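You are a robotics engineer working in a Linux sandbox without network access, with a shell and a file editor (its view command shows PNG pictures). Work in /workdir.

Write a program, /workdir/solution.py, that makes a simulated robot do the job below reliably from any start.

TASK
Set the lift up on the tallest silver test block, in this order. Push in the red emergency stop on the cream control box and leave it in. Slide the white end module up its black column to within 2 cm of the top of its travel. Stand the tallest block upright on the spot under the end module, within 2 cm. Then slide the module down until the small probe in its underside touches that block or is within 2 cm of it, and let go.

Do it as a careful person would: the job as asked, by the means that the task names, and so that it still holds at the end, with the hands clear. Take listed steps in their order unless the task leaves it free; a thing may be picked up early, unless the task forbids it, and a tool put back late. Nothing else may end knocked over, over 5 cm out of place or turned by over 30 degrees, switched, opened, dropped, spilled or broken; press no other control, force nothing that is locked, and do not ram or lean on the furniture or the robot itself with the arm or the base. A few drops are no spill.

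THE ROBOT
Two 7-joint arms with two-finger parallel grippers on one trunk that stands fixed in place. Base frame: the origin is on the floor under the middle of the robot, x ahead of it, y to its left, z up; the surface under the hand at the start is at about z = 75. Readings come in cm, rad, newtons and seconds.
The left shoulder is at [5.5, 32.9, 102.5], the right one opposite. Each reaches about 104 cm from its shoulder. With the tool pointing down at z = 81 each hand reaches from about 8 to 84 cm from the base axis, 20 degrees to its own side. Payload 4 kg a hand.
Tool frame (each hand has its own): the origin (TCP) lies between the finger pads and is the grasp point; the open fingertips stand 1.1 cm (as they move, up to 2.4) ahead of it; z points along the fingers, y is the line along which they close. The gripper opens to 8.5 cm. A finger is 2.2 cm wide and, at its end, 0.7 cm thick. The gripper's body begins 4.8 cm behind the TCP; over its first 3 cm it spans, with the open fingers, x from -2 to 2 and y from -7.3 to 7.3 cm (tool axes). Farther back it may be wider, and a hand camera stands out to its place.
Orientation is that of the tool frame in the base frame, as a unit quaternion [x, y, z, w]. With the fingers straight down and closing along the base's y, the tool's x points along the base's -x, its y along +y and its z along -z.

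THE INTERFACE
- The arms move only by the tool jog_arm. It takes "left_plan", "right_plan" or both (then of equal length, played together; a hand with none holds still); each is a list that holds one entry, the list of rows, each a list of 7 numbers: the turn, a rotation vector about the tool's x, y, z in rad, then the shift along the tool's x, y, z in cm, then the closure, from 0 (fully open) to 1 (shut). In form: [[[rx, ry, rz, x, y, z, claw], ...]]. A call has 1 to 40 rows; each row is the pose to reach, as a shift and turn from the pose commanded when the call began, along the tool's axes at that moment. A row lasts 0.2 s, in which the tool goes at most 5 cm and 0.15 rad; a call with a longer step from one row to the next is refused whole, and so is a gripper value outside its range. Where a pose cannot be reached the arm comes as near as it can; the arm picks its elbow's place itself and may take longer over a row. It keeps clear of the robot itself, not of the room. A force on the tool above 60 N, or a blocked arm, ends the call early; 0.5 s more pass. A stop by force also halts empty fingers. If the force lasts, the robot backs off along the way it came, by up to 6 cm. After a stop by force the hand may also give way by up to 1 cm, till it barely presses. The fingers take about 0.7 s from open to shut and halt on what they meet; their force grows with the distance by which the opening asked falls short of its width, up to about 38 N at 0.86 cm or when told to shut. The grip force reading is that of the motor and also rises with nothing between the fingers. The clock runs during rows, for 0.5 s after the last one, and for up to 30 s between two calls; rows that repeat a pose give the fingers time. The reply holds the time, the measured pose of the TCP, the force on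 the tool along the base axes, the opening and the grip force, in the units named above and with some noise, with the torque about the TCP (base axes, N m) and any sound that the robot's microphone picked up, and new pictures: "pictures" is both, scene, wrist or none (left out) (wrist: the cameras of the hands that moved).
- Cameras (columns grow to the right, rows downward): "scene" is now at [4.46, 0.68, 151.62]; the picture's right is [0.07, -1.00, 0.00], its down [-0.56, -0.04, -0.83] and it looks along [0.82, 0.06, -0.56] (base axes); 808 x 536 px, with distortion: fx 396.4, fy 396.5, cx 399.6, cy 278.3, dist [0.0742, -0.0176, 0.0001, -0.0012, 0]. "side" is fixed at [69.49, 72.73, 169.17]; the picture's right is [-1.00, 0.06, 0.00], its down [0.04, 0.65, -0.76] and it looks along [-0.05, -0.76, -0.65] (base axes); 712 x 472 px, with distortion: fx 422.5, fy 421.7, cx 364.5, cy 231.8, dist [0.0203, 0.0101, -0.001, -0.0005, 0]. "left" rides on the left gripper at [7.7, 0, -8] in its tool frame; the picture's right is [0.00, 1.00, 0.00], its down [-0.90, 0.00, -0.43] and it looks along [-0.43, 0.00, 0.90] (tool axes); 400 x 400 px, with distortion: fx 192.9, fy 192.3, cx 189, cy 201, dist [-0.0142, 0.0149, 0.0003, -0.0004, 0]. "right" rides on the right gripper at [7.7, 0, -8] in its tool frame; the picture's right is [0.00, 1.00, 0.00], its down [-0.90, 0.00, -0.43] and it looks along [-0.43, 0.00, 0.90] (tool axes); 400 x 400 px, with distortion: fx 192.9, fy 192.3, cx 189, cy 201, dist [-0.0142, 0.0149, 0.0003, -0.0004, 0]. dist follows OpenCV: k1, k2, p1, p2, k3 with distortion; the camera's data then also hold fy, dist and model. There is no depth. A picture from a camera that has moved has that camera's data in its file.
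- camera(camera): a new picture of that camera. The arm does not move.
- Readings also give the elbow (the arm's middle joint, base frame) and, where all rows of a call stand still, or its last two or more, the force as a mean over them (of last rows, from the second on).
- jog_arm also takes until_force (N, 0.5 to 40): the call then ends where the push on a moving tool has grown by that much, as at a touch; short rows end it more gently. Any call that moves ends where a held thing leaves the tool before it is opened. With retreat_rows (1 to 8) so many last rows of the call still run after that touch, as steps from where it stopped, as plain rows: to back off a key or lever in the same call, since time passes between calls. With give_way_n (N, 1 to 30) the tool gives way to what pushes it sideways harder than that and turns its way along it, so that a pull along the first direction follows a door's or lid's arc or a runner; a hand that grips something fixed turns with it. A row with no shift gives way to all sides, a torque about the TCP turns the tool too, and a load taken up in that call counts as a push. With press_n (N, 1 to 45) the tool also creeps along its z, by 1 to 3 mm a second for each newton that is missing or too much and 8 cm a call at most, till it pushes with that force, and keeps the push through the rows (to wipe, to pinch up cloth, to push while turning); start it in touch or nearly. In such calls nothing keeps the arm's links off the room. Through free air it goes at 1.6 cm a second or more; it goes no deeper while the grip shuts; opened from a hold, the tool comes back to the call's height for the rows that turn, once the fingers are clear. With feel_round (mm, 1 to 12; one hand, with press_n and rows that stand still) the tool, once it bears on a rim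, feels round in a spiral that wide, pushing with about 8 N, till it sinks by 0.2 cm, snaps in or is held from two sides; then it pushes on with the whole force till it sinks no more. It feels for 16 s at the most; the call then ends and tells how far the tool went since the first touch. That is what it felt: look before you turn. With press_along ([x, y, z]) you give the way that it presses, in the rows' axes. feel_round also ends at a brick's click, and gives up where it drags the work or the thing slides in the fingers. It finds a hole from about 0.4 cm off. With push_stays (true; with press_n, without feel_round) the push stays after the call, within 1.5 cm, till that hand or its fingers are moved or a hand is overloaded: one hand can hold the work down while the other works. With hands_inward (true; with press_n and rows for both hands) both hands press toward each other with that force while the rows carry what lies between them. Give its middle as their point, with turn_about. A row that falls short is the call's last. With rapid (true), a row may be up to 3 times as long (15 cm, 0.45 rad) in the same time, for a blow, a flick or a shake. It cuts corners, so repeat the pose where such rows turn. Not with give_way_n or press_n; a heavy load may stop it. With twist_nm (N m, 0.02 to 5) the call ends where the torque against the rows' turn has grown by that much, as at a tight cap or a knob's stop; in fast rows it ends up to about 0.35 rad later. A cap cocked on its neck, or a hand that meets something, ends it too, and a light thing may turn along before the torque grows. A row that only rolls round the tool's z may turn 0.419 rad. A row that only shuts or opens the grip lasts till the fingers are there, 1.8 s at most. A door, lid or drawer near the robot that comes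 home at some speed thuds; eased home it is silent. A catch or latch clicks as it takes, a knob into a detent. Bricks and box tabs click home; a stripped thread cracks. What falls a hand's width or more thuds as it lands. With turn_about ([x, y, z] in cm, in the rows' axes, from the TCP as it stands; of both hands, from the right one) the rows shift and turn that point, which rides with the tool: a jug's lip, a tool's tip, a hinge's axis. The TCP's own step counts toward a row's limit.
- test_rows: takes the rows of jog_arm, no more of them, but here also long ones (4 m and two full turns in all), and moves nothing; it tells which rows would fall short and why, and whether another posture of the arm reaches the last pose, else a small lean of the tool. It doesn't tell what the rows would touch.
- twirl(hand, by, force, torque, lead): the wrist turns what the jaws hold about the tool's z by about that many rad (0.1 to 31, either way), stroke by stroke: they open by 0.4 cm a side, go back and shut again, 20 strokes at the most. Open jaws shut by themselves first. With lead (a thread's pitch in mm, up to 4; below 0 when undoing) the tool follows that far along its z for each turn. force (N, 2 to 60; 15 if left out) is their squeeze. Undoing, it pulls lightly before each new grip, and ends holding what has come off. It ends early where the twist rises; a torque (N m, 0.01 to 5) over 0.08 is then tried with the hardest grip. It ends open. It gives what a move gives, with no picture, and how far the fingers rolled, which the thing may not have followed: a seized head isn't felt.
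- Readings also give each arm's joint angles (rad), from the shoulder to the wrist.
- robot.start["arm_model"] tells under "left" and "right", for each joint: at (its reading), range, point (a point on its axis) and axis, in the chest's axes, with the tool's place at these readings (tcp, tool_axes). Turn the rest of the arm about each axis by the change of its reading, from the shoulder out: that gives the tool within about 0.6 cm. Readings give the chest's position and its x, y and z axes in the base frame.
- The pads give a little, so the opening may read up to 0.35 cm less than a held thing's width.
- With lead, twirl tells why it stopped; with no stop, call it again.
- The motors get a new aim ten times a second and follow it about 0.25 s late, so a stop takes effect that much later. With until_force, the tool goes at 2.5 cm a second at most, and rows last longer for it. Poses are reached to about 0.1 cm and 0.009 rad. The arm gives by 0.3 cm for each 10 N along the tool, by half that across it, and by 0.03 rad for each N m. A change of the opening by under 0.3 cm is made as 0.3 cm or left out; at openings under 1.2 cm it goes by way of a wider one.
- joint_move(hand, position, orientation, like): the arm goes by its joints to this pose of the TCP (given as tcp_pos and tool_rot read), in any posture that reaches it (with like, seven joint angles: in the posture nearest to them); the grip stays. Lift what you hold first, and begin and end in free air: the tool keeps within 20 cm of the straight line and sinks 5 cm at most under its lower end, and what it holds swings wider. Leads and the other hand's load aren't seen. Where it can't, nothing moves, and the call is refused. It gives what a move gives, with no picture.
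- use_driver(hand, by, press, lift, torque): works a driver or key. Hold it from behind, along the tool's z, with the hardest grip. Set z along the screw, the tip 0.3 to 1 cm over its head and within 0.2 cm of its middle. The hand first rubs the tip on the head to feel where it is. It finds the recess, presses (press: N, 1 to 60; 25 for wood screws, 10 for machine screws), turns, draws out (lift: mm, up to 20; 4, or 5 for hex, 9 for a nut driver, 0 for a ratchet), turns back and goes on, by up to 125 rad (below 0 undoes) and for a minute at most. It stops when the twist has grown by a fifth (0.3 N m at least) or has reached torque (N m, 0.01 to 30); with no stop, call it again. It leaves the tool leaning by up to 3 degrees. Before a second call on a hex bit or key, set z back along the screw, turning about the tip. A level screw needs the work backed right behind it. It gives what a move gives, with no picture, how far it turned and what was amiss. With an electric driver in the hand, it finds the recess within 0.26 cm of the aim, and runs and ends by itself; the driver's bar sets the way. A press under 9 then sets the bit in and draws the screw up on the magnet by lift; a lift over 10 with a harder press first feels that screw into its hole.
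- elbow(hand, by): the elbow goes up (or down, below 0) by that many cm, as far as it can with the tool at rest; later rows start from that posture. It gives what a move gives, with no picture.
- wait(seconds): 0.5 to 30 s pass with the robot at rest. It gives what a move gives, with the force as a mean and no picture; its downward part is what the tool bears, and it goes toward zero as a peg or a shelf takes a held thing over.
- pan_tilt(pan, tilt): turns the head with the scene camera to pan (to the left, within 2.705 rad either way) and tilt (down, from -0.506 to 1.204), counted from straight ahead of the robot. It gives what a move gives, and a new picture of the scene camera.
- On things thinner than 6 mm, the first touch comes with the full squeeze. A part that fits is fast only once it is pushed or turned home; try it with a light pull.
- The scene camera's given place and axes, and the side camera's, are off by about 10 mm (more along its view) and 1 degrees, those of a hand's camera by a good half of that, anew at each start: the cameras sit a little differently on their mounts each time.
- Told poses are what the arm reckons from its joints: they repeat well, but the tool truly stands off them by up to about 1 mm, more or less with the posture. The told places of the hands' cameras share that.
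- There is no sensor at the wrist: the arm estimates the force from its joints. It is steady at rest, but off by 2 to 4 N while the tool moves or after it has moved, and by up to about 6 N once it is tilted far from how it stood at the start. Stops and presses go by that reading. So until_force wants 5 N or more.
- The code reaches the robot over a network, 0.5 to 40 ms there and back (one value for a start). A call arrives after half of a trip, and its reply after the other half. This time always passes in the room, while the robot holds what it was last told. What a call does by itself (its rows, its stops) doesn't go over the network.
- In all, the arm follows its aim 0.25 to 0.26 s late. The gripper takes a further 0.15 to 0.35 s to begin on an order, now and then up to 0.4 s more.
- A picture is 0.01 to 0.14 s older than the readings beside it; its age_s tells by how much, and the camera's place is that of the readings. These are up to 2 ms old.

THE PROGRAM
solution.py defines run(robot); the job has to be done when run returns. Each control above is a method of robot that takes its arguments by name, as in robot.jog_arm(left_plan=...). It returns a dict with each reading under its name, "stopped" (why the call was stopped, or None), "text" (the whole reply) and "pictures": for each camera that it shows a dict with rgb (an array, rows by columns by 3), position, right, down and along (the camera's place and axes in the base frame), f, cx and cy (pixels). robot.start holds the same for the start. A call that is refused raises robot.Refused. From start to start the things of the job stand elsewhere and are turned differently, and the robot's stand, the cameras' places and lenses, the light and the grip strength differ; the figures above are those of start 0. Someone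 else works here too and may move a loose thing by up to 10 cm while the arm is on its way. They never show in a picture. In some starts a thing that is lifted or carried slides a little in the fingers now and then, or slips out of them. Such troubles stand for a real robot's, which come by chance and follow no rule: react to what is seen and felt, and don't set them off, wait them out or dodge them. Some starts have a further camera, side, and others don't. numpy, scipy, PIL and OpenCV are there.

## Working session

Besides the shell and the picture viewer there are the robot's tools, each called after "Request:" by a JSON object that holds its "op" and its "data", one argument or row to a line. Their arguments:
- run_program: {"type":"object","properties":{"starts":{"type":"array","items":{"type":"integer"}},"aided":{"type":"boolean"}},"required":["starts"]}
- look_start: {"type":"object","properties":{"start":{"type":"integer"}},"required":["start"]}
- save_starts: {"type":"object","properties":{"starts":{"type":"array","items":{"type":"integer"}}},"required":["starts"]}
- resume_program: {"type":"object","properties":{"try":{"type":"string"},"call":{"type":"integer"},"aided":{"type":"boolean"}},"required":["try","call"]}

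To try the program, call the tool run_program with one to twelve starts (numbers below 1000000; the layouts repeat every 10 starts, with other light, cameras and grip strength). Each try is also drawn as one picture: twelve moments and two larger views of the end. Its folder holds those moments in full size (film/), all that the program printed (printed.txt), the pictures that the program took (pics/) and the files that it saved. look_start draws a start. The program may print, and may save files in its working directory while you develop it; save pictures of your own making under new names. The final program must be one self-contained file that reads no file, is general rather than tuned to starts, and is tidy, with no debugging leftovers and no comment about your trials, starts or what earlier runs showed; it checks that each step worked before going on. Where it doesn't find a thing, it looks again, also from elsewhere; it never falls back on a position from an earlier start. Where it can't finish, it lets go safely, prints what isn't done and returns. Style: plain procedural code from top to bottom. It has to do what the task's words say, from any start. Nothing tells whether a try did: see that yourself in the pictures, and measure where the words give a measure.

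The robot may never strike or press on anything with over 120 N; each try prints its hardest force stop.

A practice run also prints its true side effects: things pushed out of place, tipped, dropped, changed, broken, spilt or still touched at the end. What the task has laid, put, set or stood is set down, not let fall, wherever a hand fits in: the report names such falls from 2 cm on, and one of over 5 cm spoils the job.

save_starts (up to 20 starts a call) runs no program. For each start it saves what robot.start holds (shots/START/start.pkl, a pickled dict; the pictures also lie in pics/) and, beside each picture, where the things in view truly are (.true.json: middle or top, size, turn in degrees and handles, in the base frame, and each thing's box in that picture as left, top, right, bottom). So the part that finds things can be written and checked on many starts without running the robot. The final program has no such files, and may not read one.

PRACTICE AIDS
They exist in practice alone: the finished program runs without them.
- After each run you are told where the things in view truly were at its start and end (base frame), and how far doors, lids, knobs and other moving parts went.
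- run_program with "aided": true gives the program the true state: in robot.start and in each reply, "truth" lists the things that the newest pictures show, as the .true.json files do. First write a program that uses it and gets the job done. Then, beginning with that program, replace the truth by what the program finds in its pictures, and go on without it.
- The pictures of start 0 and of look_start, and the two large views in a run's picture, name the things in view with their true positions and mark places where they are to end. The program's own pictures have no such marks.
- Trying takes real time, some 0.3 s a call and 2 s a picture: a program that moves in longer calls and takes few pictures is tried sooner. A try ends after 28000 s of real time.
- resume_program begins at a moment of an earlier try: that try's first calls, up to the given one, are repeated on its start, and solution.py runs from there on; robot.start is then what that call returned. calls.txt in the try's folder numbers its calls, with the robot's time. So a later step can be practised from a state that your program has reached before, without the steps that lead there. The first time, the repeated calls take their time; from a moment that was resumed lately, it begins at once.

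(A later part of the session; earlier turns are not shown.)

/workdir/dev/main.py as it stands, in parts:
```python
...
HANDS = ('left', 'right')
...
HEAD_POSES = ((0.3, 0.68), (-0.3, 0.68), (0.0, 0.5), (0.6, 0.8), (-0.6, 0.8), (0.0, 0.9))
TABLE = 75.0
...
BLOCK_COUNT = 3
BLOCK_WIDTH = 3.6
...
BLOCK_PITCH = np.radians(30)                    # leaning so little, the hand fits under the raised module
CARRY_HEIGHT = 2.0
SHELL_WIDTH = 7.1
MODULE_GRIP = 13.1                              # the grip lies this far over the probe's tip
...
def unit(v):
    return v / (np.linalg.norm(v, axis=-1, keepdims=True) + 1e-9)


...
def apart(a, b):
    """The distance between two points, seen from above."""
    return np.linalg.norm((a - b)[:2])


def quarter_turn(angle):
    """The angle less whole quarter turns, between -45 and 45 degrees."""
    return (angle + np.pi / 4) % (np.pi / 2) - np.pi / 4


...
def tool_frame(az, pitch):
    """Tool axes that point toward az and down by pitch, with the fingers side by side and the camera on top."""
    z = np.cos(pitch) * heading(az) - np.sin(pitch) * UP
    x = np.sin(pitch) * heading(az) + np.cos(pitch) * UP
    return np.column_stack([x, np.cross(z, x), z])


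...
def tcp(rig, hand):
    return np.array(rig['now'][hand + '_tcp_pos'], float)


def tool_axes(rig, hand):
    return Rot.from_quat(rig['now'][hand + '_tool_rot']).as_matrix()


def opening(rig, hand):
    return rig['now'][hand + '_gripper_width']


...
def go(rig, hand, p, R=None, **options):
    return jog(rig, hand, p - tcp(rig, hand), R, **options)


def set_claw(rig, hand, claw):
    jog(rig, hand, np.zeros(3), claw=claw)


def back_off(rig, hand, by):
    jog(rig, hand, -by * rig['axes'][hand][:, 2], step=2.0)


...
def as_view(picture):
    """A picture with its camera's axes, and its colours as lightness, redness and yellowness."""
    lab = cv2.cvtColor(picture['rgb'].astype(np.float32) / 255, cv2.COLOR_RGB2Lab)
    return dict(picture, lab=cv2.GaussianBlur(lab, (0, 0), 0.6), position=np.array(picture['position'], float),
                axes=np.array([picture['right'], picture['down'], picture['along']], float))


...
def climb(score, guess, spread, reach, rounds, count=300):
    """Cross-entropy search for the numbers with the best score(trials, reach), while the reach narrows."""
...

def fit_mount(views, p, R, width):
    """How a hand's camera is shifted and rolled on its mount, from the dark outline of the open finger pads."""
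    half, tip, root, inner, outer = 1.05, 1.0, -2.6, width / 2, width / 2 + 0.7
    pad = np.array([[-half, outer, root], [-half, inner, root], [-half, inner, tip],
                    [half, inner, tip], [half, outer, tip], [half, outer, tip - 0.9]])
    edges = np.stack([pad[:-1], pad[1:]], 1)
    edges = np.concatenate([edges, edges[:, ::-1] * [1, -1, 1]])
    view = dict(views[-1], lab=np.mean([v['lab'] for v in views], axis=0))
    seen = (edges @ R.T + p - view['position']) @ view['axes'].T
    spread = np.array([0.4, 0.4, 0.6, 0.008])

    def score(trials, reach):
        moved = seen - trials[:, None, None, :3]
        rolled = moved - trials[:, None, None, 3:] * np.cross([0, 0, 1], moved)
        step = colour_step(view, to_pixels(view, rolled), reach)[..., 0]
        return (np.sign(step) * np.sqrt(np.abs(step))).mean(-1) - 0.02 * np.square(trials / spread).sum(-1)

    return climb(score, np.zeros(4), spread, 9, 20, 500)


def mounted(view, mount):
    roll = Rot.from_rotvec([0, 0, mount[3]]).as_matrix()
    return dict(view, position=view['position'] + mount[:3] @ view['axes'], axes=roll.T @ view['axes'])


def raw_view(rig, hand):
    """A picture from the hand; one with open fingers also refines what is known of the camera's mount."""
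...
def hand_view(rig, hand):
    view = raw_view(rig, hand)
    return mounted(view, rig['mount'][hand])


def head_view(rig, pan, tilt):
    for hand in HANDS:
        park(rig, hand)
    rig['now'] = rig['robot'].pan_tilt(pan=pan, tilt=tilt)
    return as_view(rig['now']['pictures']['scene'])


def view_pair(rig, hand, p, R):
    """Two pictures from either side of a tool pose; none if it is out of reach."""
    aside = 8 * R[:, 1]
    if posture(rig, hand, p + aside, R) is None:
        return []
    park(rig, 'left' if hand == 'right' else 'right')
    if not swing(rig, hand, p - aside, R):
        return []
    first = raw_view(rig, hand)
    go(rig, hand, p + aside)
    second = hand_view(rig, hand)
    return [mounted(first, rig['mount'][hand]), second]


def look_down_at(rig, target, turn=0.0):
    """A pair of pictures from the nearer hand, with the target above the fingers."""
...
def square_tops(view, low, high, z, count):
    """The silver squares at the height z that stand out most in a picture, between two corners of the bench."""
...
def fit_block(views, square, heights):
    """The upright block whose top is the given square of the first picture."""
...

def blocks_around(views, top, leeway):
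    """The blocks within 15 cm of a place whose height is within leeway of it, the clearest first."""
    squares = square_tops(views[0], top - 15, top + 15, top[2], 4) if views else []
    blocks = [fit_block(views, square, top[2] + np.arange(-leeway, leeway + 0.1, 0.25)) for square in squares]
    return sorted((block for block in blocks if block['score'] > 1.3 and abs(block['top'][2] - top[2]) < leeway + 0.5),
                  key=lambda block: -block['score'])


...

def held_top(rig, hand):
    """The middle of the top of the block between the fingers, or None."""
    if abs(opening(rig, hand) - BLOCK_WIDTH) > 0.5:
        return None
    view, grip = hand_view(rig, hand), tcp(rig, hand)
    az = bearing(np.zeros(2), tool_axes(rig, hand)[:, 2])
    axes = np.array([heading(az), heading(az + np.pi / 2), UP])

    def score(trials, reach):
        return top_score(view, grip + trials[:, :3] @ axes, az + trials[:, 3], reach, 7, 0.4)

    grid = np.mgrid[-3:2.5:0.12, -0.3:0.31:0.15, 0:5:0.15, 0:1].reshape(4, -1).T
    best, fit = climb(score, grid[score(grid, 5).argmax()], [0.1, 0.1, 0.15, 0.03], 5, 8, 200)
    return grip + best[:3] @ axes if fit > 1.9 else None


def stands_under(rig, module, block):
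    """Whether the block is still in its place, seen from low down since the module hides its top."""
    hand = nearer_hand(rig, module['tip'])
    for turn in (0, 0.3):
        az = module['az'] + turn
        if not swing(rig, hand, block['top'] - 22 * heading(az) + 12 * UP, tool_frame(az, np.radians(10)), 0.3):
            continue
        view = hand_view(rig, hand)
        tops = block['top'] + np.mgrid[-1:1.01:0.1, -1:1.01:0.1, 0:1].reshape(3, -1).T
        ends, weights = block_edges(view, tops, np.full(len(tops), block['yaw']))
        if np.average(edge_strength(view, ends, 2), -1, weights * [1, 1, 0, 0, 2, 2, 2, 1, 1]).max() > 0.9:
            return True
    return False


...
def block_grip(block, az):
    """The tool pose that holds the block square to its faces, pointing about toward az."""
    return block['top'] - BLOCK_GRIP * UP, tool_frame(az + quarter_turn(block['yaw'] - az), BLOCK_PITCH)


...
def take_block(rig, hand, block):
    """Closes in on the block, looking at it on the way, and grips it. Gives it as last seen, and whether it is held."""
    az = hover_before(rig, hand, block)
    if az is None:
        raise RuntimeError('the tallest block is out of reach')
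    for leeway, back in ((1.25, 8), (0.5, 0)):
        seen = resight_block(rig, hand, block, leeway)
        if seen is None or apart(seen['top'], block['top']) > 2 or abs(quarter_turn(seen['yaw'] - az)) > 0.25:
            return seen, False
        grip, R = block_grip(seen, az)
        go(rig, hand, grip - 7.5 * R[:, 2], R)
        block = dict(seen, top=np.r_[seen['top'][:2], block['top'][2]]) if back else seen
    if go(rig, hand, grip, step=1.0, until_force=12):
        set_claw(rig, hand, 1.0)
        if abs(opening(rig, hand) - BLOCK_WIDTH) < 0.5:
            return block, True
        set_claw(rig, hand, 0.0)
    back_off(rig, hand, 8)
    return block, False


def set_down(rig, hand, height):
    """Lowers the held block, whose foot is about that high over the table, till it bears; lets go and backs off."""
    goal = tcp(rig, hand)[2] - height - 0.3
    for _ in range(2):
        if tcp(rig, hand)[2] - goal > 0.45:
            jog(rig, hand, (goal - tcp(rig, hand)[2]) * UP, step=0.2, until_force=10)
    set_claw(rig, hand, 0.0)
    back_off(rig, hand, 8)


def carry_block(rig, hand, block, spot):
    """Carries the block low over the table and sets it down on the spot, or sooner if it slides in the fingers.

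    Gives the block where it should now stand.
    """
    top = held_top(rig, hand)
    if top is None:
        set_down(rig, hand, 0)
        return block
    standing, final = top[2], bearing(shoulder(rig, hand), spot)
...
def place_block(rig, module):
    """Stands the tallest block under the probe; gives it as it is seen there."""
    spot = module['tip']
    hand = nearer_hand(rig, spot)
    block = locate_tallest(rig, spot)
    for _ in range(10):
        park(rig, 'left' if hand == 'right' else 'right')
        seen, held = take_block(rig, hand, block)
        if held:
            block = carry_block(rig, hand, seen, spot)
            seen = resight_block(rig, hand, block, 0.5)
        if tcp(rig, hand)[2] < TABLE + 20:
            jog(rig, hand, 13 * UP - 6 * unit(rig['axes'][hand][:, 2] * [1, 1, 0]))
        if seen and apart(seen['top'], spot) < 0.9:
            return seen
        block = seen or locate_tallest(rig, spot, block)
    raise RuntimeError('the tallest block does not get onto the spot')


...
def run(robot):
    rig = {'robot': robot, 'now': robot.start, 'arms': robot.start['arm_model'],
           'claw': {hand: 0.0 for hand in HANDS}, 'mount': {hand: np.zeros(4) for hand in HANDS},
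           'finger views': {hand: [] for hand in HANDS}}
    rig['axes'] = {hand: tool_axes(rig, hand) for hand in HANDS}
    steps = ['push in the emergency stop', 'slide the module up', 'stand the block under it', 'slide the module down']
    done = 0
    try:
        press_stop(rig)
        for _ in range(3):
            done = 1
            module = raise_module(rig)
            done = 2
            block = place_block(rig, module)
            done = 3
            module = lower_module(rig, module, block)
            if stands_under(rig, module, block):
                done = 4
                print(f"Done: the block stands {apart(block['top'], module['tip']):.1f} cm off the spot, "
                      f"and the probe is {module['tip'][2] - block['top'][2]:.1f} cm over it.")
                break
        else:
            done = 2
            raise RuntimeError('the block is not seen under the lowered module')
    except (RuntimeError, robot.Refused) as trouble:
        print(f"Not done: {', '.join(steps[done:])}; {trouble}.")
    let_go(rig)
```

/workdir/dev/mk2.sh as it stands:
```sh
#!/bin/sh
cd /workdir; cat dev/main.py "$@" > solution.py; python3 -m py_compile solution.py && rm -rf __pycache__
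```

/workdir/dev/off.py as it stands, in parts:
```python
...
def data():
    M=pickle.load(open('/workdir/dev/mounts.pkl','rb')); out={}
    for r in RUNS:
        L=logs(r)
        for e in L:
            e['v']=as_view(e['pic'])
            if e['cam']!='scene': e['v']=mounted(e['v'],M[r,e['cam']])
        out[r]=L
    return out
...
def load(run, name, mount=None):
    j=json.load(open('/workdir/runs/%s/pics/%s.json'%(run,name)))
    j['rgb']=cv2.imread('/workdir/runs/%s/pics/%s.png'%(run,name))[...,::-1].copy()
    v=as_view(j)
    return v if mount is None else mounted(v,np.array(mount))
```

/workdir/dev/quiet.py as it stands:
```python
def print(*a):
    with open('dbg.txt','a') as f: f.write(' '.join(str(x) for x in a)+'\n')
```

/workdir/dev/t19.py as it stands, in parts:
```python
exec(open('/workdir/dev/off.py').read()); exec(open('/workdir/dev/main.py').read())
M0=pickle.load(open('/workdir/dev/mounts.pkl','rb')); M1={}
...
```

```bash
cd /workdir; for s in 24 29; do echo == $s; sed -n '/^raise_module/,/^place_block/p' runs/011_start$s/dbg.txt | grep -v 'fit_mount\|square_tops' | grep -v 'score=-\?0\.[0-9]*}$' | sed 's/ q\[[^]]*\]//' | cut -c1-200; done
```

```text
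== 24
raise_module( ) -> {tip=[94.86, -16.44, 109.92] az=-0.10 score=1.53}
    swing( right [45.0, -52.0, 114.0] R(az15,p55) ) -> True | t102.0 [45.0, -52.0, 114.02] F[-0.3, 2.0, -0.1] w8.53  
    swing( left [36.96, 44.51, 106.94] R(az7,p56) ) -> True | t108.1 [36.95, 44.53, 106.92] F[-1.2, 1.9, -0.9] w8.53  
    jog( left [1.92, -15.91, 0.02] None ) -> True | t110.0 [38.81, 28.58, 107.0] F[-1.9, 3.1, -0.7] w8.53  
fit_block({top=[63.0, 41.4, 84.5] yaw=0.00 score=3.84} <arr> ) -> {top=[63.5, 41.46, 83.82] yaw=0.02 score=2.09}
fit_block({top=[54.6, 40.2, 84.5] yaw=0.00 score=3.59} <arr> ) -> {top=[55.43, 39.92, 82.33] yaw=-0.05 score=2.01}
    swing( left [45.0, 52.0, 114.0] R(az-15,p55) ) -> True | t114.5 [45.03, 52.04, 114.02] F[-2.5, 1.2, -2.9] w8.53  
    swing( right [35.93, -12.35, 106.94] R(az22,p56) ) -> True | t120.7 [35.9, -12.38, 106.93] F[-0.6, 0.3, -0.5] w8.53  
    jog( right [6.02, -14.81, 0.01] None ) -> True | t122.5 [41.96, -27.15, 106.94] F[-1.0, 1.8, 0.9] w8.53  
fit_block({top=[52.2, -14.2, 84.5] yaw=1.05 score=3.50} <arr> ) -> {top=[51.45, -14.22, 85.99] yaw=1.02 score=2.00}
    swing( right [45.0, -52.0, 114.0] R(az15,p55) ) -> True | t127.9 [45.04, -52.0, 113.97] F[-2.4, 2.1, -0.3] w8.53  
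    swing( left [80.89, 53.69, 102.9] R(az10,p43) ) -> True | t131.4 [80.87, 53.68, 102.84] F[-3.3, 2.7, -0.7] w8.53  
    jog( left [2.72, -15.76, 0.06] None ) -> True | t134.1 [83.58, 38.03, 102.98] F[-2.5, 0.3, -1.7] w8.53  
fit_block({top=[107.4, 57.0, 84.5] yaw=0.00 score=2.67} <arr> ) -> {top=[110.69, 57.56, 81.08] yaw=0.02 score=1.52}
locate_tallest( [94.86, -16.44, 109.92] ) -> {top=[51.45, -14.22, 85.99] yaw=1.02 score=2.00}
    swing( left [45.0, 52.0, 114.0] R(az-15,p55) ) -> True | t139.6 [45.03, 52.02, 113.93] F[-2.6, 1.9, -0.9] w8.53  
    swing( right [45.2, -24.47, 98.19] R(az59,p30) 0.40 ) -> True | t148.0 [45.19, -24.48, 98.19] F[-0.6, -0.7, 0.3] w8.53  
fit_block({top=[51.25, -14.02, 85.99] yaw=1.05 score=3.84} <arr> ) -> {top=[51.45, -13.96, 85.76] yaw=1.01 score=1.98}
fit_block({top=[49.65, -17.22, 85.99] yaw=1.05 score=2.47} <arr> ) -> {top=[50.17, -16.4, 84.13] yaw=1.17 score=1.16}
    jog( right [2.82, 5.01, -12.48] R(az58,p30) ) -> True | t149.8 [48.03, -19.49, 85.64] F[-1.2, 0.3, 0.9] w8.53  
fit_block({top=[51.25, -14.16, 85.99] yaw=1.05 score=3.07} [85.49, 85.74, 85.99, 86.24, 86.49] ) -> {top=[51.31, -14.12, 86.17] yaw=1.00 score=1.52}
fit_block({top=[60.05, 0.64, 85.99] yaw=0.79 score=2.55} [85.49, 85.74, 85.99, 86.24, 86.49] ) -> {top=[58.73, -1.06, 86.67] yaw=0.96 score=1.07}
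    jog( right [-0.2, -0.12, 0.48] R(az58,p30) ) -> True | t150.8 [47.81, -19.55, 86.24] F[-0.6, 0.8, -0.4] w8.53  
    jog( right [3.5, 5.43, -3.87] None {step=1.00 until_force=12}) -> True | t154.4 [51.31, -14.07, 82.28] F[-0.6, 0.4, 1.4] w8.53  
    jog( right [0.0, 0.0, 0.0] {claw=1.00}) -> True | t155.7 [51.31, -14.08, 82.33] F[-0.2, 0.0, 1.0] w3.67  
take_block( right {top=[51.45, -14.22, 85.99] yaw=1.02 score=2.00} ) -> [{top=[51.31, -14.12, 86.17] yaw=1.00 score=1.52} True]
  held fit [[-0.1, 0.02, 3.81, 0.01] 2.79]
held_top( right ) -> [51.24, -14.15, 86.14]
    jog( right [0.0, 0.0, 2.0] {step=0.50}) -> True | t157.2 [51.28, -14.11, 84.24] F[-1.6, -0.1, -4.2] w3.67  
    jog( right [14.54, -0.76, 0.0] R(az42,p30) {step=1.50}) -> True | t159.7 [65.86, -14.89, 84.32] F[-2.1, 0.9, -3.0] w3.67  
  held fit [[-0.42, 0.03, 2.44, -0.01] 3.40]
held_top( right ) -> [65.52, -15.15, 86.76]
    jog( right [-0.0, -0.0, -0.92] {step=0.20 until_force=10}) -> True | t161.4 [65.87, -14.94, 83.71] F[-1.0, 0.2, 4.0] w3.67  
    jog( right [0.0, 0.0, 0.0] {claw=0.00}) -> True | t163.3 [65.86, -14.91, 83.74] F[-1.9, 1.0, 1.1] w8.53  
    jog( right [-5.16, -4.63, 4.0] {step=2.00}) -> True | t164.7 [60.65, -19.56, 87.45] F[-0.2, 2.0, 0.2] w8.53  
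carry_block( right {top=[51.31, -14.12, 86.17] yaw=1.00 score=1.52} [94.86, -16.44, 109.92] ) -> {top=[65.52, -15.15, 86.17] yaw=0.73 score=1.52}
fit_block({top=[65.72, -15.35, 86.17] yaw=0.79 score=3.69} [85.67, 85.92, 86.17, 86.42, 86.67] ) -> {top=[65.78, -15.12, 85.99] yaw=0.71 score=2.04}
    jog( right [-4.47, -4.01, 13.0] ) -> True | t166.4 [56.21, -23.56, 100.33] F[-0.8, 2.1, 0.2] w8.53  
    swing( right [56.68, -22.94, 98.19] R(az41,p30) 0.40 ) -> True | t167.7 [56.67, -22.93, 98.13] F[-1.4, 0.5, 1.2] w8.53  
fit_block({top=[65.58, -15.32, 85.99] yaw=0.79 score=3.87} <arr> ) -> {top=[65.93, -15.07, 85.56] yaw=0.71 score=2.03}
    jog( right [4.34, 3.63, -12.62] R(az41,p30) ) -> True | t169.5 [61.03, -19.27, 85.57] F[-2.0, 1.2, 0.6] w8.53  
fit_block({top=[65.73, -14.87, 85.99] yaw=0.79 score=3.83} [85.49, 85.74, 85.99, 86.24, 86.49] ) -> {top=[65.75, -15.13, 86.02] yaw=0.71 score=2.09}
    jog( right [-0.19, -0.12, 0.4] R(az41,p30) ) -> True | t170.4 [60.82, -19.44, 85.94] F[-1.5, 2.1, -0.6] w8.53  
    jog( right [4.93, 4.31, -3.72] None {step=1.00 until_force=12}) -> True | t174.0 [65.74, -15.12, 82.21] F[-2.0, -0.1, 1.4] w8.53  
    jog( right [0.0, 0.0, 0.0] {claw=1.00}) -> True | t175.6 [65.72, -15.11, 82.25] F[-2.0, 0.4, 1.0] w3.67  
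take_block( right {top=[65.78, -15.12, 85.99] yaw=0.71 score=2.04} ) -> [{top=[65.75, -15.13, 86.02] yaw=0.71 score=2.09} True]
  held fit [[-0.14, 0.04, 3.98, 0.03] 3.03]
held_top( right ) -> [65.59, -15.17, 86.23]
    jog( right [0.0, 0.0, 2.0] {step=0.50}) -> True | t177.0 [65.78, -15.13, 84.2] F[-1.2, 1.1, -3.3] w3.67  
    jog( right [14.64, -0.63, 0.0] R(az26,p30) {step=1.50}) -> True | t179.6 [80.43, -15.79, 84.17] F[-1.3, 0.3, -3.4] w3.67  
  held fit [[-0.17, 0.07, 4.01, 0.02] 3.03]
held_top( right ) -> [80.25, -15.8, 88.18]
    jog( right [14.61, -0.64, 0.0] R(az11,p30) {step=1.50}) -> True | t182.2 [95.01, -16.38, 84.2] F[-1.9, 1.5, -3.5] w3.67  
  held fit [[-0.17, 0.02, 4.03, 0.02] 3.02]
held_top( right ) -> [94.84, -16.39, 88.23]
    jog( right [-0.0, -0.0, -2.3] {step=0.20 until_force=10}) -> True | t185.2 [95.04, -16.35, 82.19] F[-1.4, 0.4, 1.2] w3.67  
    jog( right [0.0, 0.0, 0.0] {claw=0.00}) -> True | t187.6 [95.0, -16.32, 82.15] F[-0.5, 0.5, 0.9] w8.53  
    jog( right [-6.81, -1.27, 4.0] {step=2.00}) -> True | t189.2 [88.14, -17.65, 85.93] F[-0.7, 1.5, -0.1] w8.53  
carry_block( right {top=[65.75, -15.13, 86.02] yaw=0.71 score=2.09} [94.86, -16.44, 109.92] ) -> {top=[94.84, -16.39, 86.02] yaw=0.18 score=2.09}
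fit_block({top=[95.04, -16.19, 86.02] yaw=0.26 score=4.14} [85.52, 85.77, 86.02, 86.27, 86.52] ) -> {top=[94.92, -16.37, 86.16] yaw=0.20 score=2.11}
fit_block({top=[109.04, -4.99, 86.02] yaw=0.52 score=2.11} [85.52, 85.77, 86.02, 86.27, 86.52] ) -> {top=[114.62, -1.59, 83.46] yaw=0.44 score=1.18}
    jog( right [-5.9, -1.1, 13.0] ) -> True | t191.1 [82.27, -18.76, 98.9] F[-1.8, 2.4, 0.5] w8.53  
place_block( {tip=[94.86, -16.44, 109.92] az=-0.10 score=1.53} ) -> {top=[94.92, -16.37, 86.16] yaw=0.20 score=2.11}
== 29
raise_module( ) -> {tip=[94.82, -11.53, 110.01] az=-0.10 score=1.42}
    swing( right [45.0, -52.0, 114.0] R(az15,p55) ) -> True | t102.6 [45.0, -52.02, 113.99] F[2.0, 1.4, 0.7] w8.51  
    swing( right [41.78, -4.27, 102.9] R(az29,p43) ) -> True | t114.5 [41.8, -4.29, 102.9] F[0.9, 0.9, 0.2] w8.51  
    jog( right [7.7, -14.0, 0.0] None ) -> True | t118.2 [49.49, -18.31, 102.84] F[3.1, 0.2, -1.4] w8.51  
fit_block({top=[63.8, -2.6, 84.5] yaw=0.00 score=3.65} <arr> ) -> {top=[62.6, -2.49, 86.23] yaw=-0.00 score=1.97}
    swing( right [45.0, -52.0, 114.0] R(az15,p55) ) -> True | t125.5 [45.04, -52.02, 113.98] F[1.0, 2.0, 0.0] w8.51  
    swing( left [45.13, 50.87, 106.94] R(az14,p56) ) -> True | t128.5 [45.16, 50.9, 106.97] F[1.2, -1.8, 1.4] w8.51  
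    jog( left [3.81, -15.56, -0.03] None ) -> True | t130.3 [48.95, 35.29, 106.9] F[-1.1, 0.1, 0.6] w8.51  
fit_block({top=[63.0, 46.6, 84.5] yaw=0.00 score=3.66} <arr> ) -> {top=[63.14, 46.75, 84.09] yaw=0.02 score=2.00}
fit_block({top=[54.6, 45.4, 84.5] yaw=0.00 score=3.46} <arr> ) -> {top=[55.2, 45.29, 82.57] yaw=-0.05 score=2.14}
locate_tallest( [94.82, -11.53, 110.01] ) -> {top=[62.6, -2.49, 86.23] yaw=-0.00 score=1.97}
    swing( left [45.0, 52.0, 114.0] R(az-15,p55) ) -> True | t136.1 [45.01, 52.02, 114.04] F[1.5, -1.2, -0.9] w8.51  
    swing( right [50.6, -2.43, 98.43] R(az-0,p30) 0.40 ) -> True | t142.4 [50.57, -2.39, 98.36] F[1.5, -2.3, -1.0] w8.51  
fit_block({top=[62.4, -2.29, 86.23] yaw=0.00 score=3.96} <arr> ) -> {top=[62.6, -2.48, 86.02] yaw=-0.00 score=2.00}
    jog( right [5.54, -0.06, -12.39] R(az-0,p30) ) -> True | t144.1 [56.16, -2.45, 85.98] F[2.2, -1.8, -1.6] w8.51  
fit_block({top=[62.4, -2.28, 86.23] yaw=0.00 score=4.01} [85.73, 85.98, 86.23, 86.48, 86.73] ) -> {top=[62.62, -2.45, 86.08] yaw=-0.00 score=2.01}
    jog( right [-0.03, 0.01, 0.05] R(az-0,p30) ) -> True | t145.0 [56.14, -2.51, 86.08] F[2.1, -1.8, -1.6] w8.51  
    jog( right [6.48, 0.06, -3.8] None {step=1.00 until_force=12}) -> True | t148.5 [62.61, -2.46, 82.27] F[-2.2, -1.1, 0.5] w8.51  
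    jog( right [0.0, 0.0, 0.0] {claw=1.00}) -> True | t150.7 [62.57, -2.42, 82.26] F[-0.5, -1.1, 1.2] w3.6  
take_block( right {top=[62.6, -2.49, 86.23] yaw=-0.00 score=1.97} ) -> [{top=[62.62, -2.45, 86.08] yaw=-0.00 score=2.01} True]
  held fit [[0.01, 0.07, 3.84, 0.0] 3.46]
held_top( right ) -> [62.58, -2.35, 86.1]
    jog( right [0.0, 0.0, 2.0] {step=0.50}) -> True | t152.1 [62.6, -2.48, 84.36] F[3.5, -1.8, -1.0] w3.6  
    jog( right [10.75, -3.06, 0.0] R(az4,p30) {step=1.50}) -> True | t154.3 [73.28, -5.51, 84.35] F[0.8, -0.3, -1.0] w3.6  
  held fit [[-0.12, 0.04, 1.69, 0.01] 3.65]
held_top( right ) -> [73.16, -5.48, 86.04]
    jog( right [0.0, 0.0, 0.0] {claw=0.00}) -> True | t155.7 [73.36, -5.56, 84.27] F[3.2, 0.3, -2.4] w8.51  
    jog( right [-6.91, -0.54, 4.0] {step=2.00}) -> True | t157.0 [66.44, -6.06, 88.29] F[4.1, -0.8, -4.1] w8.51  
carry_block( right {top=[62.62, -2.45, 86.08] yaw=-0.00 score=2.01} [94.82, -11.53, 110.01] ) -> {top=[73.16, -5.48, 86.08] yaw=0.08 score=2.01}
fit_block({top=[73.36, -5.68, 86.08] yaw=0.00 score=3.89} [85.58, 85.83, 86.08, 86.33, 86.58] ) -> {top=[73.28, -5.55, 86.0] yaw=0.08 score=2.06}
fit_block({top=[86.56, 9.12, 86.08] yaw=0.79 score=3.03} [85.58, 85.83, 86.08, 86.33, 86.58] ) -> {top=[90.9, 12.04, 83.71] yaw=0.56 score=1.51}
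    jog( right [-5.98, -0.47, 13.0] ) -> True | t158.7 [60.38, -6.48, 101.3] F[1.4, -0.8, -1.8] w8.51  
    swing( right [61.32, -6.55, 98.2] R(az5,p30) 0.40 ) -> True | t160.0 [61.32, -6.57, 98.15] F[1.1, 0.0, -2.6] w8.51  
fit_block({top=[73.08, -5.75, 86.0] yaw=0.00 score=3.90} <arr> ) -> {top=[73.17, -5.58, 86.06] yaw=0.09 score=2.04}
    jog( right [5.38, 0.41, -12.14] R(az5,p30) ) -> True | t161.7 [66.76, -6.17, 86.04] F[0.0, 0.7, -0.4] w8.51  
fit_block({top=[73.37, -5.38, 86.0] yaw=0.00 score=3.94} [85.5, 85.75, 86.0, 86.25, 86.5] ) -> {top=[73.22, -5.56, 86.06] yaw=0.09 score=2.14}
    jog( right [-0.01, 0.04, -0.03] R(az5,p30) ) -> True | t162.6 [66.74, -6.07, 86.05] F[1.0, -0.2, 0.1] w8.51  
    jog( right [6.48, 0.51, -3.79] None {step=1.00 until_force=12}) -> True | t166.2 [73.21, -5.62, 82.21] F[-1.0, 1.2, -0.6] w8.51  
    jog( right [0.0, 0.0, 0.0] {claw=1.00}) -> True | t167.7 [73.2, -5.57, 82.18] F[-0.9, 1.0, -1.4] w3.6  
take_block( right {top=[73.28, -5.55, 86.0] yaw=0.08 score=2.06} ) -> [{top=[73.22, -5.56, 86.06] yaw=0.09 score=2.14} True]
  held fit [[0.02, 0.03, 3.91, 0.0] 3.51]
held_top( right ) -> [73.22, -5.54, 86.09]
    jog( right [0.0, 0.0, 2.0] {step=0.50}) -> True | t169.2 [73.25, -5.65, 84.49] F[2.0, -0.9, -0.6] w3.6  
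    jog( right [10.8, -2.99, 0.0] R(az9,p30) {step=1.50}) -> True | t171.3 [83.96, -8.6, 84.49] F[-1.4, -0.4, 4.2] w3.6  
  held fit [[0.05, 0.02, 1.53, 0.01] 3.50]
held_top( right ) -> [84.01, -8.57, 86.02]
    jog( right [0.0, 0.0, 0.0] {claw=0.00}) -> True | t174.0 [83.95, -8.62, 84.56] F[0.5, -0.6, -0.2] w8.48  
    jog( right [-6.84, -1.12, 4.0] {step=2.00}) -> True | t175.3 [77.14, -9.71, 88.22] F[2.0, -1.1, -1.6] w8.48  
carry_block( right {top=[73.22, -5.56, 86.06] yaw=0.09 score=2.14} [94.82, -11.53, 110.01] ) -> {top=[84.01, -8.57, 86.06] yaw=0.16 score=2.14}
fit_block({top=[83.81, -8.77, 86.06] yaw=0.26 score=3.85} [85.56, 85.81, 86.06, 86.31, 86.56] ) -> {top=[83.94, -8.66, 86.02] yaw=0.17 score=1.87}
fit_block({top=[92.61, 4.83, 86.06] yaw=0.79 score=2.99} [85.56, 85.81, 86.06, 86.31, 86.56] ) -> {top=[93.41, 5.35, 85.72] yaw=0.74 score=1.45}
    jog( right [-5.92, -0.97, 13.0] ) -> True | t177.0 [71.2, -10.72, 101.24] F[1.0, 0.1, -0.7] w8.48  
    swing( right [72.11, -10.69, 98.22] R(az10,p30) 0.40 ) -> True | t178.7 [72.1, -10.72, 98.23] F[0.6, -0.3, -0.3] w8.48  
fit_block({top=[83.74, -8.86, 86.02] yaw=0.26 score=3.88} <arr> ) -> {top=[83.91, -8.7, 85.98] yaw=0.17 score=2.02}
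    jog( right [5.41, 0.89, -12.3] R(az10,p30) ) -> True | t180.4 [77.55, -9.76, 85.91] F[3.6, -2.5, 0.1] w8.48  
fit_block({top=[83.71, -8.5, 86.02] yaw=0.26 score=3.76} [85.52, 85.77, 86.02, 86.27, 86.52] ) -> {top=[83.91, -8.61, 86.06] yaw=0.16 score=1.98}
fit_block({top=[89.71, 5.9, 86.02] yaw=0.52 score=2.72} [85.52, 85.77, 86.02, 86.27, 86.52] ) -> {top=[91.74, 8.71, 84.42] yaw=0.78 score=1.30}
fit_block({top=[91.71, 3.9, 86.02] yaw=0.79 score=2.63} [85.52, 85.77, 86.02, 86.27, 86.52] ) -> {top=[94.25, 5.96, 84.42] yaw=0.70 score=1.43}
    jog( right [-0.05, 0.11, 0.1] R(az9,p30) ) -> True | t181.4 [77.45, -9.7, 86.0] F[2.8, -2.5, -0.6] w8.48  
    jog( right [6.46, 1.09, -3.74] None {step=1.00 until_force=12}) -> True | t184.9 [83.93, -8.6, 82.23] F[0.2, 0.5, -2.3] w8.48  
    jog( right [0.0, 0.0, 0.0] {claw=1.00}) -> True | t186.4 [83.95, -8.63, 82.25] F[0.0, 0.8, -2.7] w3.64  
take_block( right {top=[83.94, -8.66, 86.02] yaw=0.17 score=1.87} ) -> [{top=[83.91, -8.61, 86.06] yaw=0.16 score=1.98} True]
  held fit [[-0.07, 0.04, 3.83, 0.01] 3.23]
held_top( right ) -> [83.88, -8.6, 86.08]
    jog( right [0.0, 0.0, 2.0] {step=0.50}) -> True | t187.8 [83.85, -8.63, 84.22] F[1.3, -2.5, -4.8] w3.64  
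    jog( right [10.95, -2.93, 0.0] R(az14,p30) {step=1.50}) -> True | t190.7 [94.92, -11.53, 84.43] F[1.1, 0.7, -6.1] w3.64  
  held fit [[-0.07, 0.04, 3.85, 0.01] 3.32]
held_top( right ) -> [94.84, -11.51, 88.28]
    jog( right [-0.0, -0.0, -2.5] {step=0.20 until_force=10}) -> True | t194.1 [94.93, -11.53, 82.27] F[1.3, -0.6, 4.1] w3.64  
    jog( right [0.0, 0.0, 0.0] {claw=0.00}) -> True | t197.6 [94.92, -11.49, 82.16] F[1.3, 0.0, 1.1] w8.51  
    jog( right [-6.73, -1.63, 4.0] {step=2.00}) -> True | t198.9 [88.07, -13.21, 85.79] F[2.6, 0.2, -3.1] w8.51  
carry_block( right {top=[83.91, -8.61, 86.06] yaw=0.16 score=1.98} [94.82, -11.53, 110.01] ) -> {top=[94.84, -11.51, 86.06] yaw=0.24 score=1.98}
fit_block({top=[95.04, -11.31, 86.06] yaw=0.26 score=3.68} [85.56, 85.81, 86.06, 86.31, 86.56] ) -> {top=[94.81, -11.54, 86.22] yaw=0.23 score=1.84}
    jog( right [-5.83, -1.41, 13.0] ) -> True | t200.8 [82.22, -14.58, 98.75] F[0.5, -0.2, -2.3] w8.51  
place_block( {tip=[94.82, -11.53, 110.01] az=-0.10 score=1.42} ) -> {top=[94.81, -11.54, 86.22] yaw=0.23 score=1.84}
```

```bash
cd /workdir; python3 - <<'EOF'
s=open('dev/main.py').read()
s=s.replace("def fit_mount(views, p, R, width):","def fit_mount(view, p, R, width):")
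s=s.replace("    view = dict(views[-1], lab=np.mean([v['lab'] for v in views], axis=0))\n","")
s=s.replace("""    return climb(score, np.zeros(4), spread, 9, 20, 500)
""","""    best, fit = climb(score, np.zeros(4), spread, 9, 20, 500)
    return dict(shift=best[:3], roll=best[3], score=fit)
""")
old=s[s.index('def mounted(view, mount)'):s.index('def head_view(')]
new='''def hand_view(rig, hand, picture=None):
    """A picture from the hand, corrected for its mount. That is fitted anew till the fingers were clearly seen."""
    view, mount = as_view(picture or rig['robot'].camera(camera=hand)['pictures'][hand]), rig['mount'][hand]
    if mount['score'] < 3.5 and opening(rig, hand) > 8.4:
        fit = fit_mount(view, tcp(rig, hand), tool_axes(rig, hand), opening(rig, hand))
        mount = rig['mount'][hand] = max(mount, fit, key=lambda mount: mount['score'])
    return dict(view, position=view['position'] + mount['shift'] @ view['axes'],
                axes=Rot.from_rotvec([0, 0, -mount['roll']]).as_matrix() @ view['axes'])


'''
s=s.replace(old,new)
s=s.replace("""    first = raw_view(rig, hand)
    go(rig, hand, p + aside)
    second = hand_view(rig, hand)
    return [mounted(first, rig['mount'][hand]), second]
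""","""    first = hand_view(rig, hand)
    go(rig, hand, p + aside)
    return [first, hand_view(rig, hand)]
""")
old=s[s.index("    rig = {'robot': robot"):s.index("    steps = [")]
new='''    rig = {'robot': robot, 'now': robot.start, 'arms': robot.start['arm_model'], 'claw': {}, 'axes': {}, 'mount': {}}
    for hand in HANDS:
        rig['claw'][hand] = 0.0
        rig['axes'][hand] = tool_axes(rig, hand)
        rig['mount'][hand] = dict(shift=np.zeros(3), roll=0.0, score=1.2)
        hand_view(rig, hand, robot.start['pictures'].get(hand))
'''
s=s.replace(old,new)
s=s.replace("CARRY_HEIGHT = 2.0\n","CARRY_HEIGHT = 1.6                              # low, so that a block that slips stays upright\n")
open('dev/main.py','w').write(s)
EOF
cat >> dev/off.py <<'EOF'
def mounted(view, mount):
    roll = Rot.from_rotvec([0, 0, mount[3]]).as_matrix()
    return dict(view, position=view['position'] + mount[:3] @ view['axes'], axes=roll.T @ view['axes'])
EOF
sed -i 's#dev/mounts.pkl#dev/mounts1.pkl#' dev/off.py
cat > dev/clear.py <<'EOF'
exec(open('/workdir/dev/off.py').read()); exec(open('/workdir/dev/main.py').read())
import re,glob
S=pickle.load(open('/workdir/shots/0/start.pkl','rb'))
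def links(hand,q):
    arm=S['arm_model'][hand]; R,shift=np.eye(3),np.array(S['chest position'],float); P=[]
    for point,axis,turn in zip(np.array(arm['point']),np.array(arm['axis']),q-np.array(arm['at'])):
        j=R@point+shift; P.append(j); R=R@cv2.Rodrigues(unit(axis)*turn)[0]; shift=j-R@point
    t=R@arm['tcp']+shift; A=R@np.array(arm['tool_axes']).T
    pts=[(P[3]+(P[5]-P[3])*k,5.5) for k in np.linspace(0,1,6)]+[(P[5]+(t-13*A[:,2]-P[5])*k,4.5) for k in np.linspace(0,1,4)]
    pts+=[(t+A@np.array(o),1.5) for o in ([0,5,1],[0,-5,1],[0,7,-6],[0,-7,-6],[10,0,-9])]
    return np.array([p for p,r in pts]),np.array([r for p,r in pts])
for f in sorted(glob.glob('/workdir/runs/%s/dbg.txt'%sys.argv[1])):
    q={h:np.array(S[h+'_joint angles']) for h in HANDS}; out=[]
    for line in open(f):
        m=re.match(r'\s+(swing|jog)\( (\w+) (\[.*?\]).*\| t([\d.]+).* q(\[.*?\])',line)
        if not m: continue
        h=m[2]; q1=np.array(eval(m[5]))
        if m[1]=='swing':
            low=[]
            for k in np.linspace(0,1,25):
                P,r=links(h,q[h]+(q1-q[h])*k); z=P[:,2]-r; z[P[:,0]<25]=200; low.append((z.min(),k,z.argmin(),P[z.argmin()]))
            b=min(low,key=lambda x:x[0]); out.append((b[0],'t%s %s z%.1f k%.1f part%d at %s'%(m[4],h,b[0],b[1],b[2],b[3][:2].round())))
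        q[h]=q1
    print(f.split('/')[-2],[o[1] for o in sorted(out)[:3]])
EOF
python3 dev/clear.py '011_start*'; grep -h '^fit_block' runs/011_start*/dbg.txt runs/010*/dbg.txt | grep '84.5\] yaw' | sed 's/.*-> //' | awk -F'score=' '{s=$2+0; if (s>1.0) print s, $1}' | sort -n | head -16
```

```text
011_start21 ['t60.1 right z88.1 k0.6 part11 at [ 71. -45.]', 't185.8 right z90.2 k0.5 part9 at [ 63. -11.]', 't62.7 right z91.8 k1.0 part5 at [54. -7.]']
011_start22 ['t65.0 right z84.0 k0.6 part11 at [ 73. -43.]', 't194.7 right z90.4 k0.5 part9 at [ 63. -10.]', 't168.5 right z90.5 k0.3 part11 at [ 84. -15.]']
011_start23 ['t184.5 right z90.2 k0.5 part9 at [ 63. -11.]', 't60.3 right z90.8 k0.6 part11 at [ 73. -44.]', 't63.1 right z91.8 k1.0 part5 at [54. -8.]']
011_start24 ['t63.9 right z89.1 k0.5 part11 at [ 70. -50.]', 't221.1 right z90.2 k0.5 part9 at [ 62. -16.]', 't66.4 right z91.6 k1.0 part5 at [ 54. -13.]']
011_start25 ['t201.7 right z88.7 k0.5 part9 at [64. -6.]', 't65.3 right z89.3 k0.6 part11 at [ 76. -39.]', 't68.4 right z91.5 k1.0 part5 at [54. -3.]']
011_start26 ['t68.6 right z84.0 k0.6 part11 at [ 69. -49.]', 't196.1 right z90.4 k0.5 part9 at [ 62. -16.]', 't71.1 right z91.7 k1.0 part5 at [ 54. -13.]']
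011_start27 ['t66.0 right z86.3 k0.6 part11 at [ 76. -40.]', 't200.4 right z87.1 k0.5 part10 at [ 77. -11.]', 't69.3 right z91.3 k1.0 part5 at [54. -2.]']
011_start28 ['t65.6 right z87.1 k0.5 part11 at [ 67. -49.]', 't67.8 right z91.8 k1.0 part5 at [ 52. -13.]', 't142.1 right z96.9 k0.1 part10 at [45. -5.]']
011_start29 ['t64.4 right z87.5 k0.6 part11 at [ 72. -43.]', 't231.7 right z90.0 k0.5 part9 at [ 63. -11.]', 't67.2 right z91.9 k1.0 part5 at [54. -8.]']
1.01 {top=[62.6, 41.98, 78.24] yaw=1.68 
1.12 {top=[99.71, 10.45, 78.27] yaw=0.59 
1.13 {top=[108.16, 56.96, 78.72] yaw=1.48 
1.52 {top=[110.69, 57.56, 81.08] yaw=0.02 
1.75 {top=[54.82, 45.33, 82.42] yaw=-0.05 
1.76 {top=[62.81, 46.78, 83.83] yaw=0.01 
1.84 {top=[66.7, -1.86, 86.23] yaw=-0.11 
1.85 {top=[64.02, -5.31, 86.0] yaw=0.31 
1.86 {top=[54.98, 50.15, 82.4] yaw=-0.02 
1.88 {top=[63.19, 41.71, 84.07] yaw=0.01 
1.88 {top=[64.14, 8.34, 85.79] yaw=0.18 
1.9 {top=[63.24, 41.77, 84.06] yaw=0.02 
1.93 {top=[62.9, 51.63, 83.98] yaw=0.03 
1.94 {top=[50.96, 0.54, 87.7] yaw=0.07 
1.95 {top=[55.24, 40.25, 82.36] yaw=-0.06 
1.97 {top=[51.29, 1.2, 86.37] yaw=0.07 
```

```bash
cd /workdir; python3 - <<'EOF'
s=open('dev/main.py').read()
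old=s[s.index('def blocks_around('):s.index('def held_top(')]
new='''def blocks_around(views, top, leeway, bar):
    """The blocks within 15 cm of a place whose height is within leeway of it and whose score is over the bar."""
    squares = square_tops(views[0], top - 15, top + 15, top[2], 4) if views else []
    blocks = [fit_block(views, square, top[2] + np.arange(0.5 - leeway, leeway - 0.4, 0.25)) for square in squares]
    return [block for block in blocks if block['score'] > bar and abs(block['top'][2] - top[2]) < leeway]


def locate_tallest(rig, spot, known=None):
    """Measures every block that the head can see and gives the tallest, which has to match one known from before.

    While a block is missing it looks again from other angles and follows up fainter sightings.
    """
    blocks = []
    for look, (head_bar, hand_bar, turn) in enumerate(((2.7, 1.6, 0.0), (2.4, 1.55, 0.4), (2.2, 1.4, -0.4))):
        squares = [square for pose in HEAD_POSES[2 * look:2 * look + 2]
                   for square in square_tops(head_view(rig, *pose), (32, -62), (spot[0] + 8, 62), TABLE + 9.5, 5)]
        tried = []
        for square in sorted(squares, key=lambda square: -square['score']):
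            place, settled = square['top'], tried + [block['top'] for block in blocks]
            if square['score'] < head_bar or any(apart(place, other) < 6.5 for other in settled):
                continue
            tried.append(place)
            found = blocks_around(look_down_at(rig, place, turn), place, 5.5, hand_bar)
            for block in sorted(found, key=lambda block: -block['score']):
                if all(apart(block['top'], other['top']) > 3 for other in blocks):
                    blocks.append(block)
        tallest = max(blocks, key=lambda block: block['top'][2], default=None)
        if tallest and (tallest['top'][2] > known['top'][2] - 1 if known else len(blocks) >= BLOCK_COUNT or look == 2):
            return tallest
    raise RuntimeError('the tallest block was not found')


def resight_block(rig, hand, block):
    """The block as the hand sees it now, or None."""
    return max(blocks_around([hand_view(rig, hand)], block['top'], 1.5, 1.3), default=None,
               key=lambda seen: seen['score'] - apart(seen['top'], block['top']) / 30)


'''
s=s.replace(old,new)
old=s[s.index("    for leeway, back in ((1.25, 8)"):s.index("def set_down(")]
new='''    for _ in range(2):
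        seen = resight_block(rig, hand, block)
        if seen is None or apart(seen['top'], block['top']) > 2 or abs(quarter_turn(seen['yaw'] - az)) > 0.25:
            return seen, False
        grip, R = block_grip(seen, az)
        go(rig, hand, grip - 7.5 * R[:, 2], R)
    if go(rig, hand, grip, step=1.0, until_force=12):
        set_claw(rig, hand, 1.0)
        if abs(opening(rig, hand) - BLOCK_WIDTH) < 0.5:
            return seen, True
        set_claw(rig, hand, 0.0)
    back_off(rig, hand, 8)
    return seen, False


'''
s=s.replace(old,new)
s=s.replace("seen = resight_block(rig, hand, block, 0.5)","seen = resight_block(rig, hand, block)")
s=s.replace("tool_frame(az, np.radians(10)), 0.3)","tool_frame(az, np.radians(10)), 1.3)")
open('dev/main.py','w').write(s)
EOF
dev/mk2.sh dev/trace.py; awk 'length>120' dev/main.py
```

```text
(no output)
```

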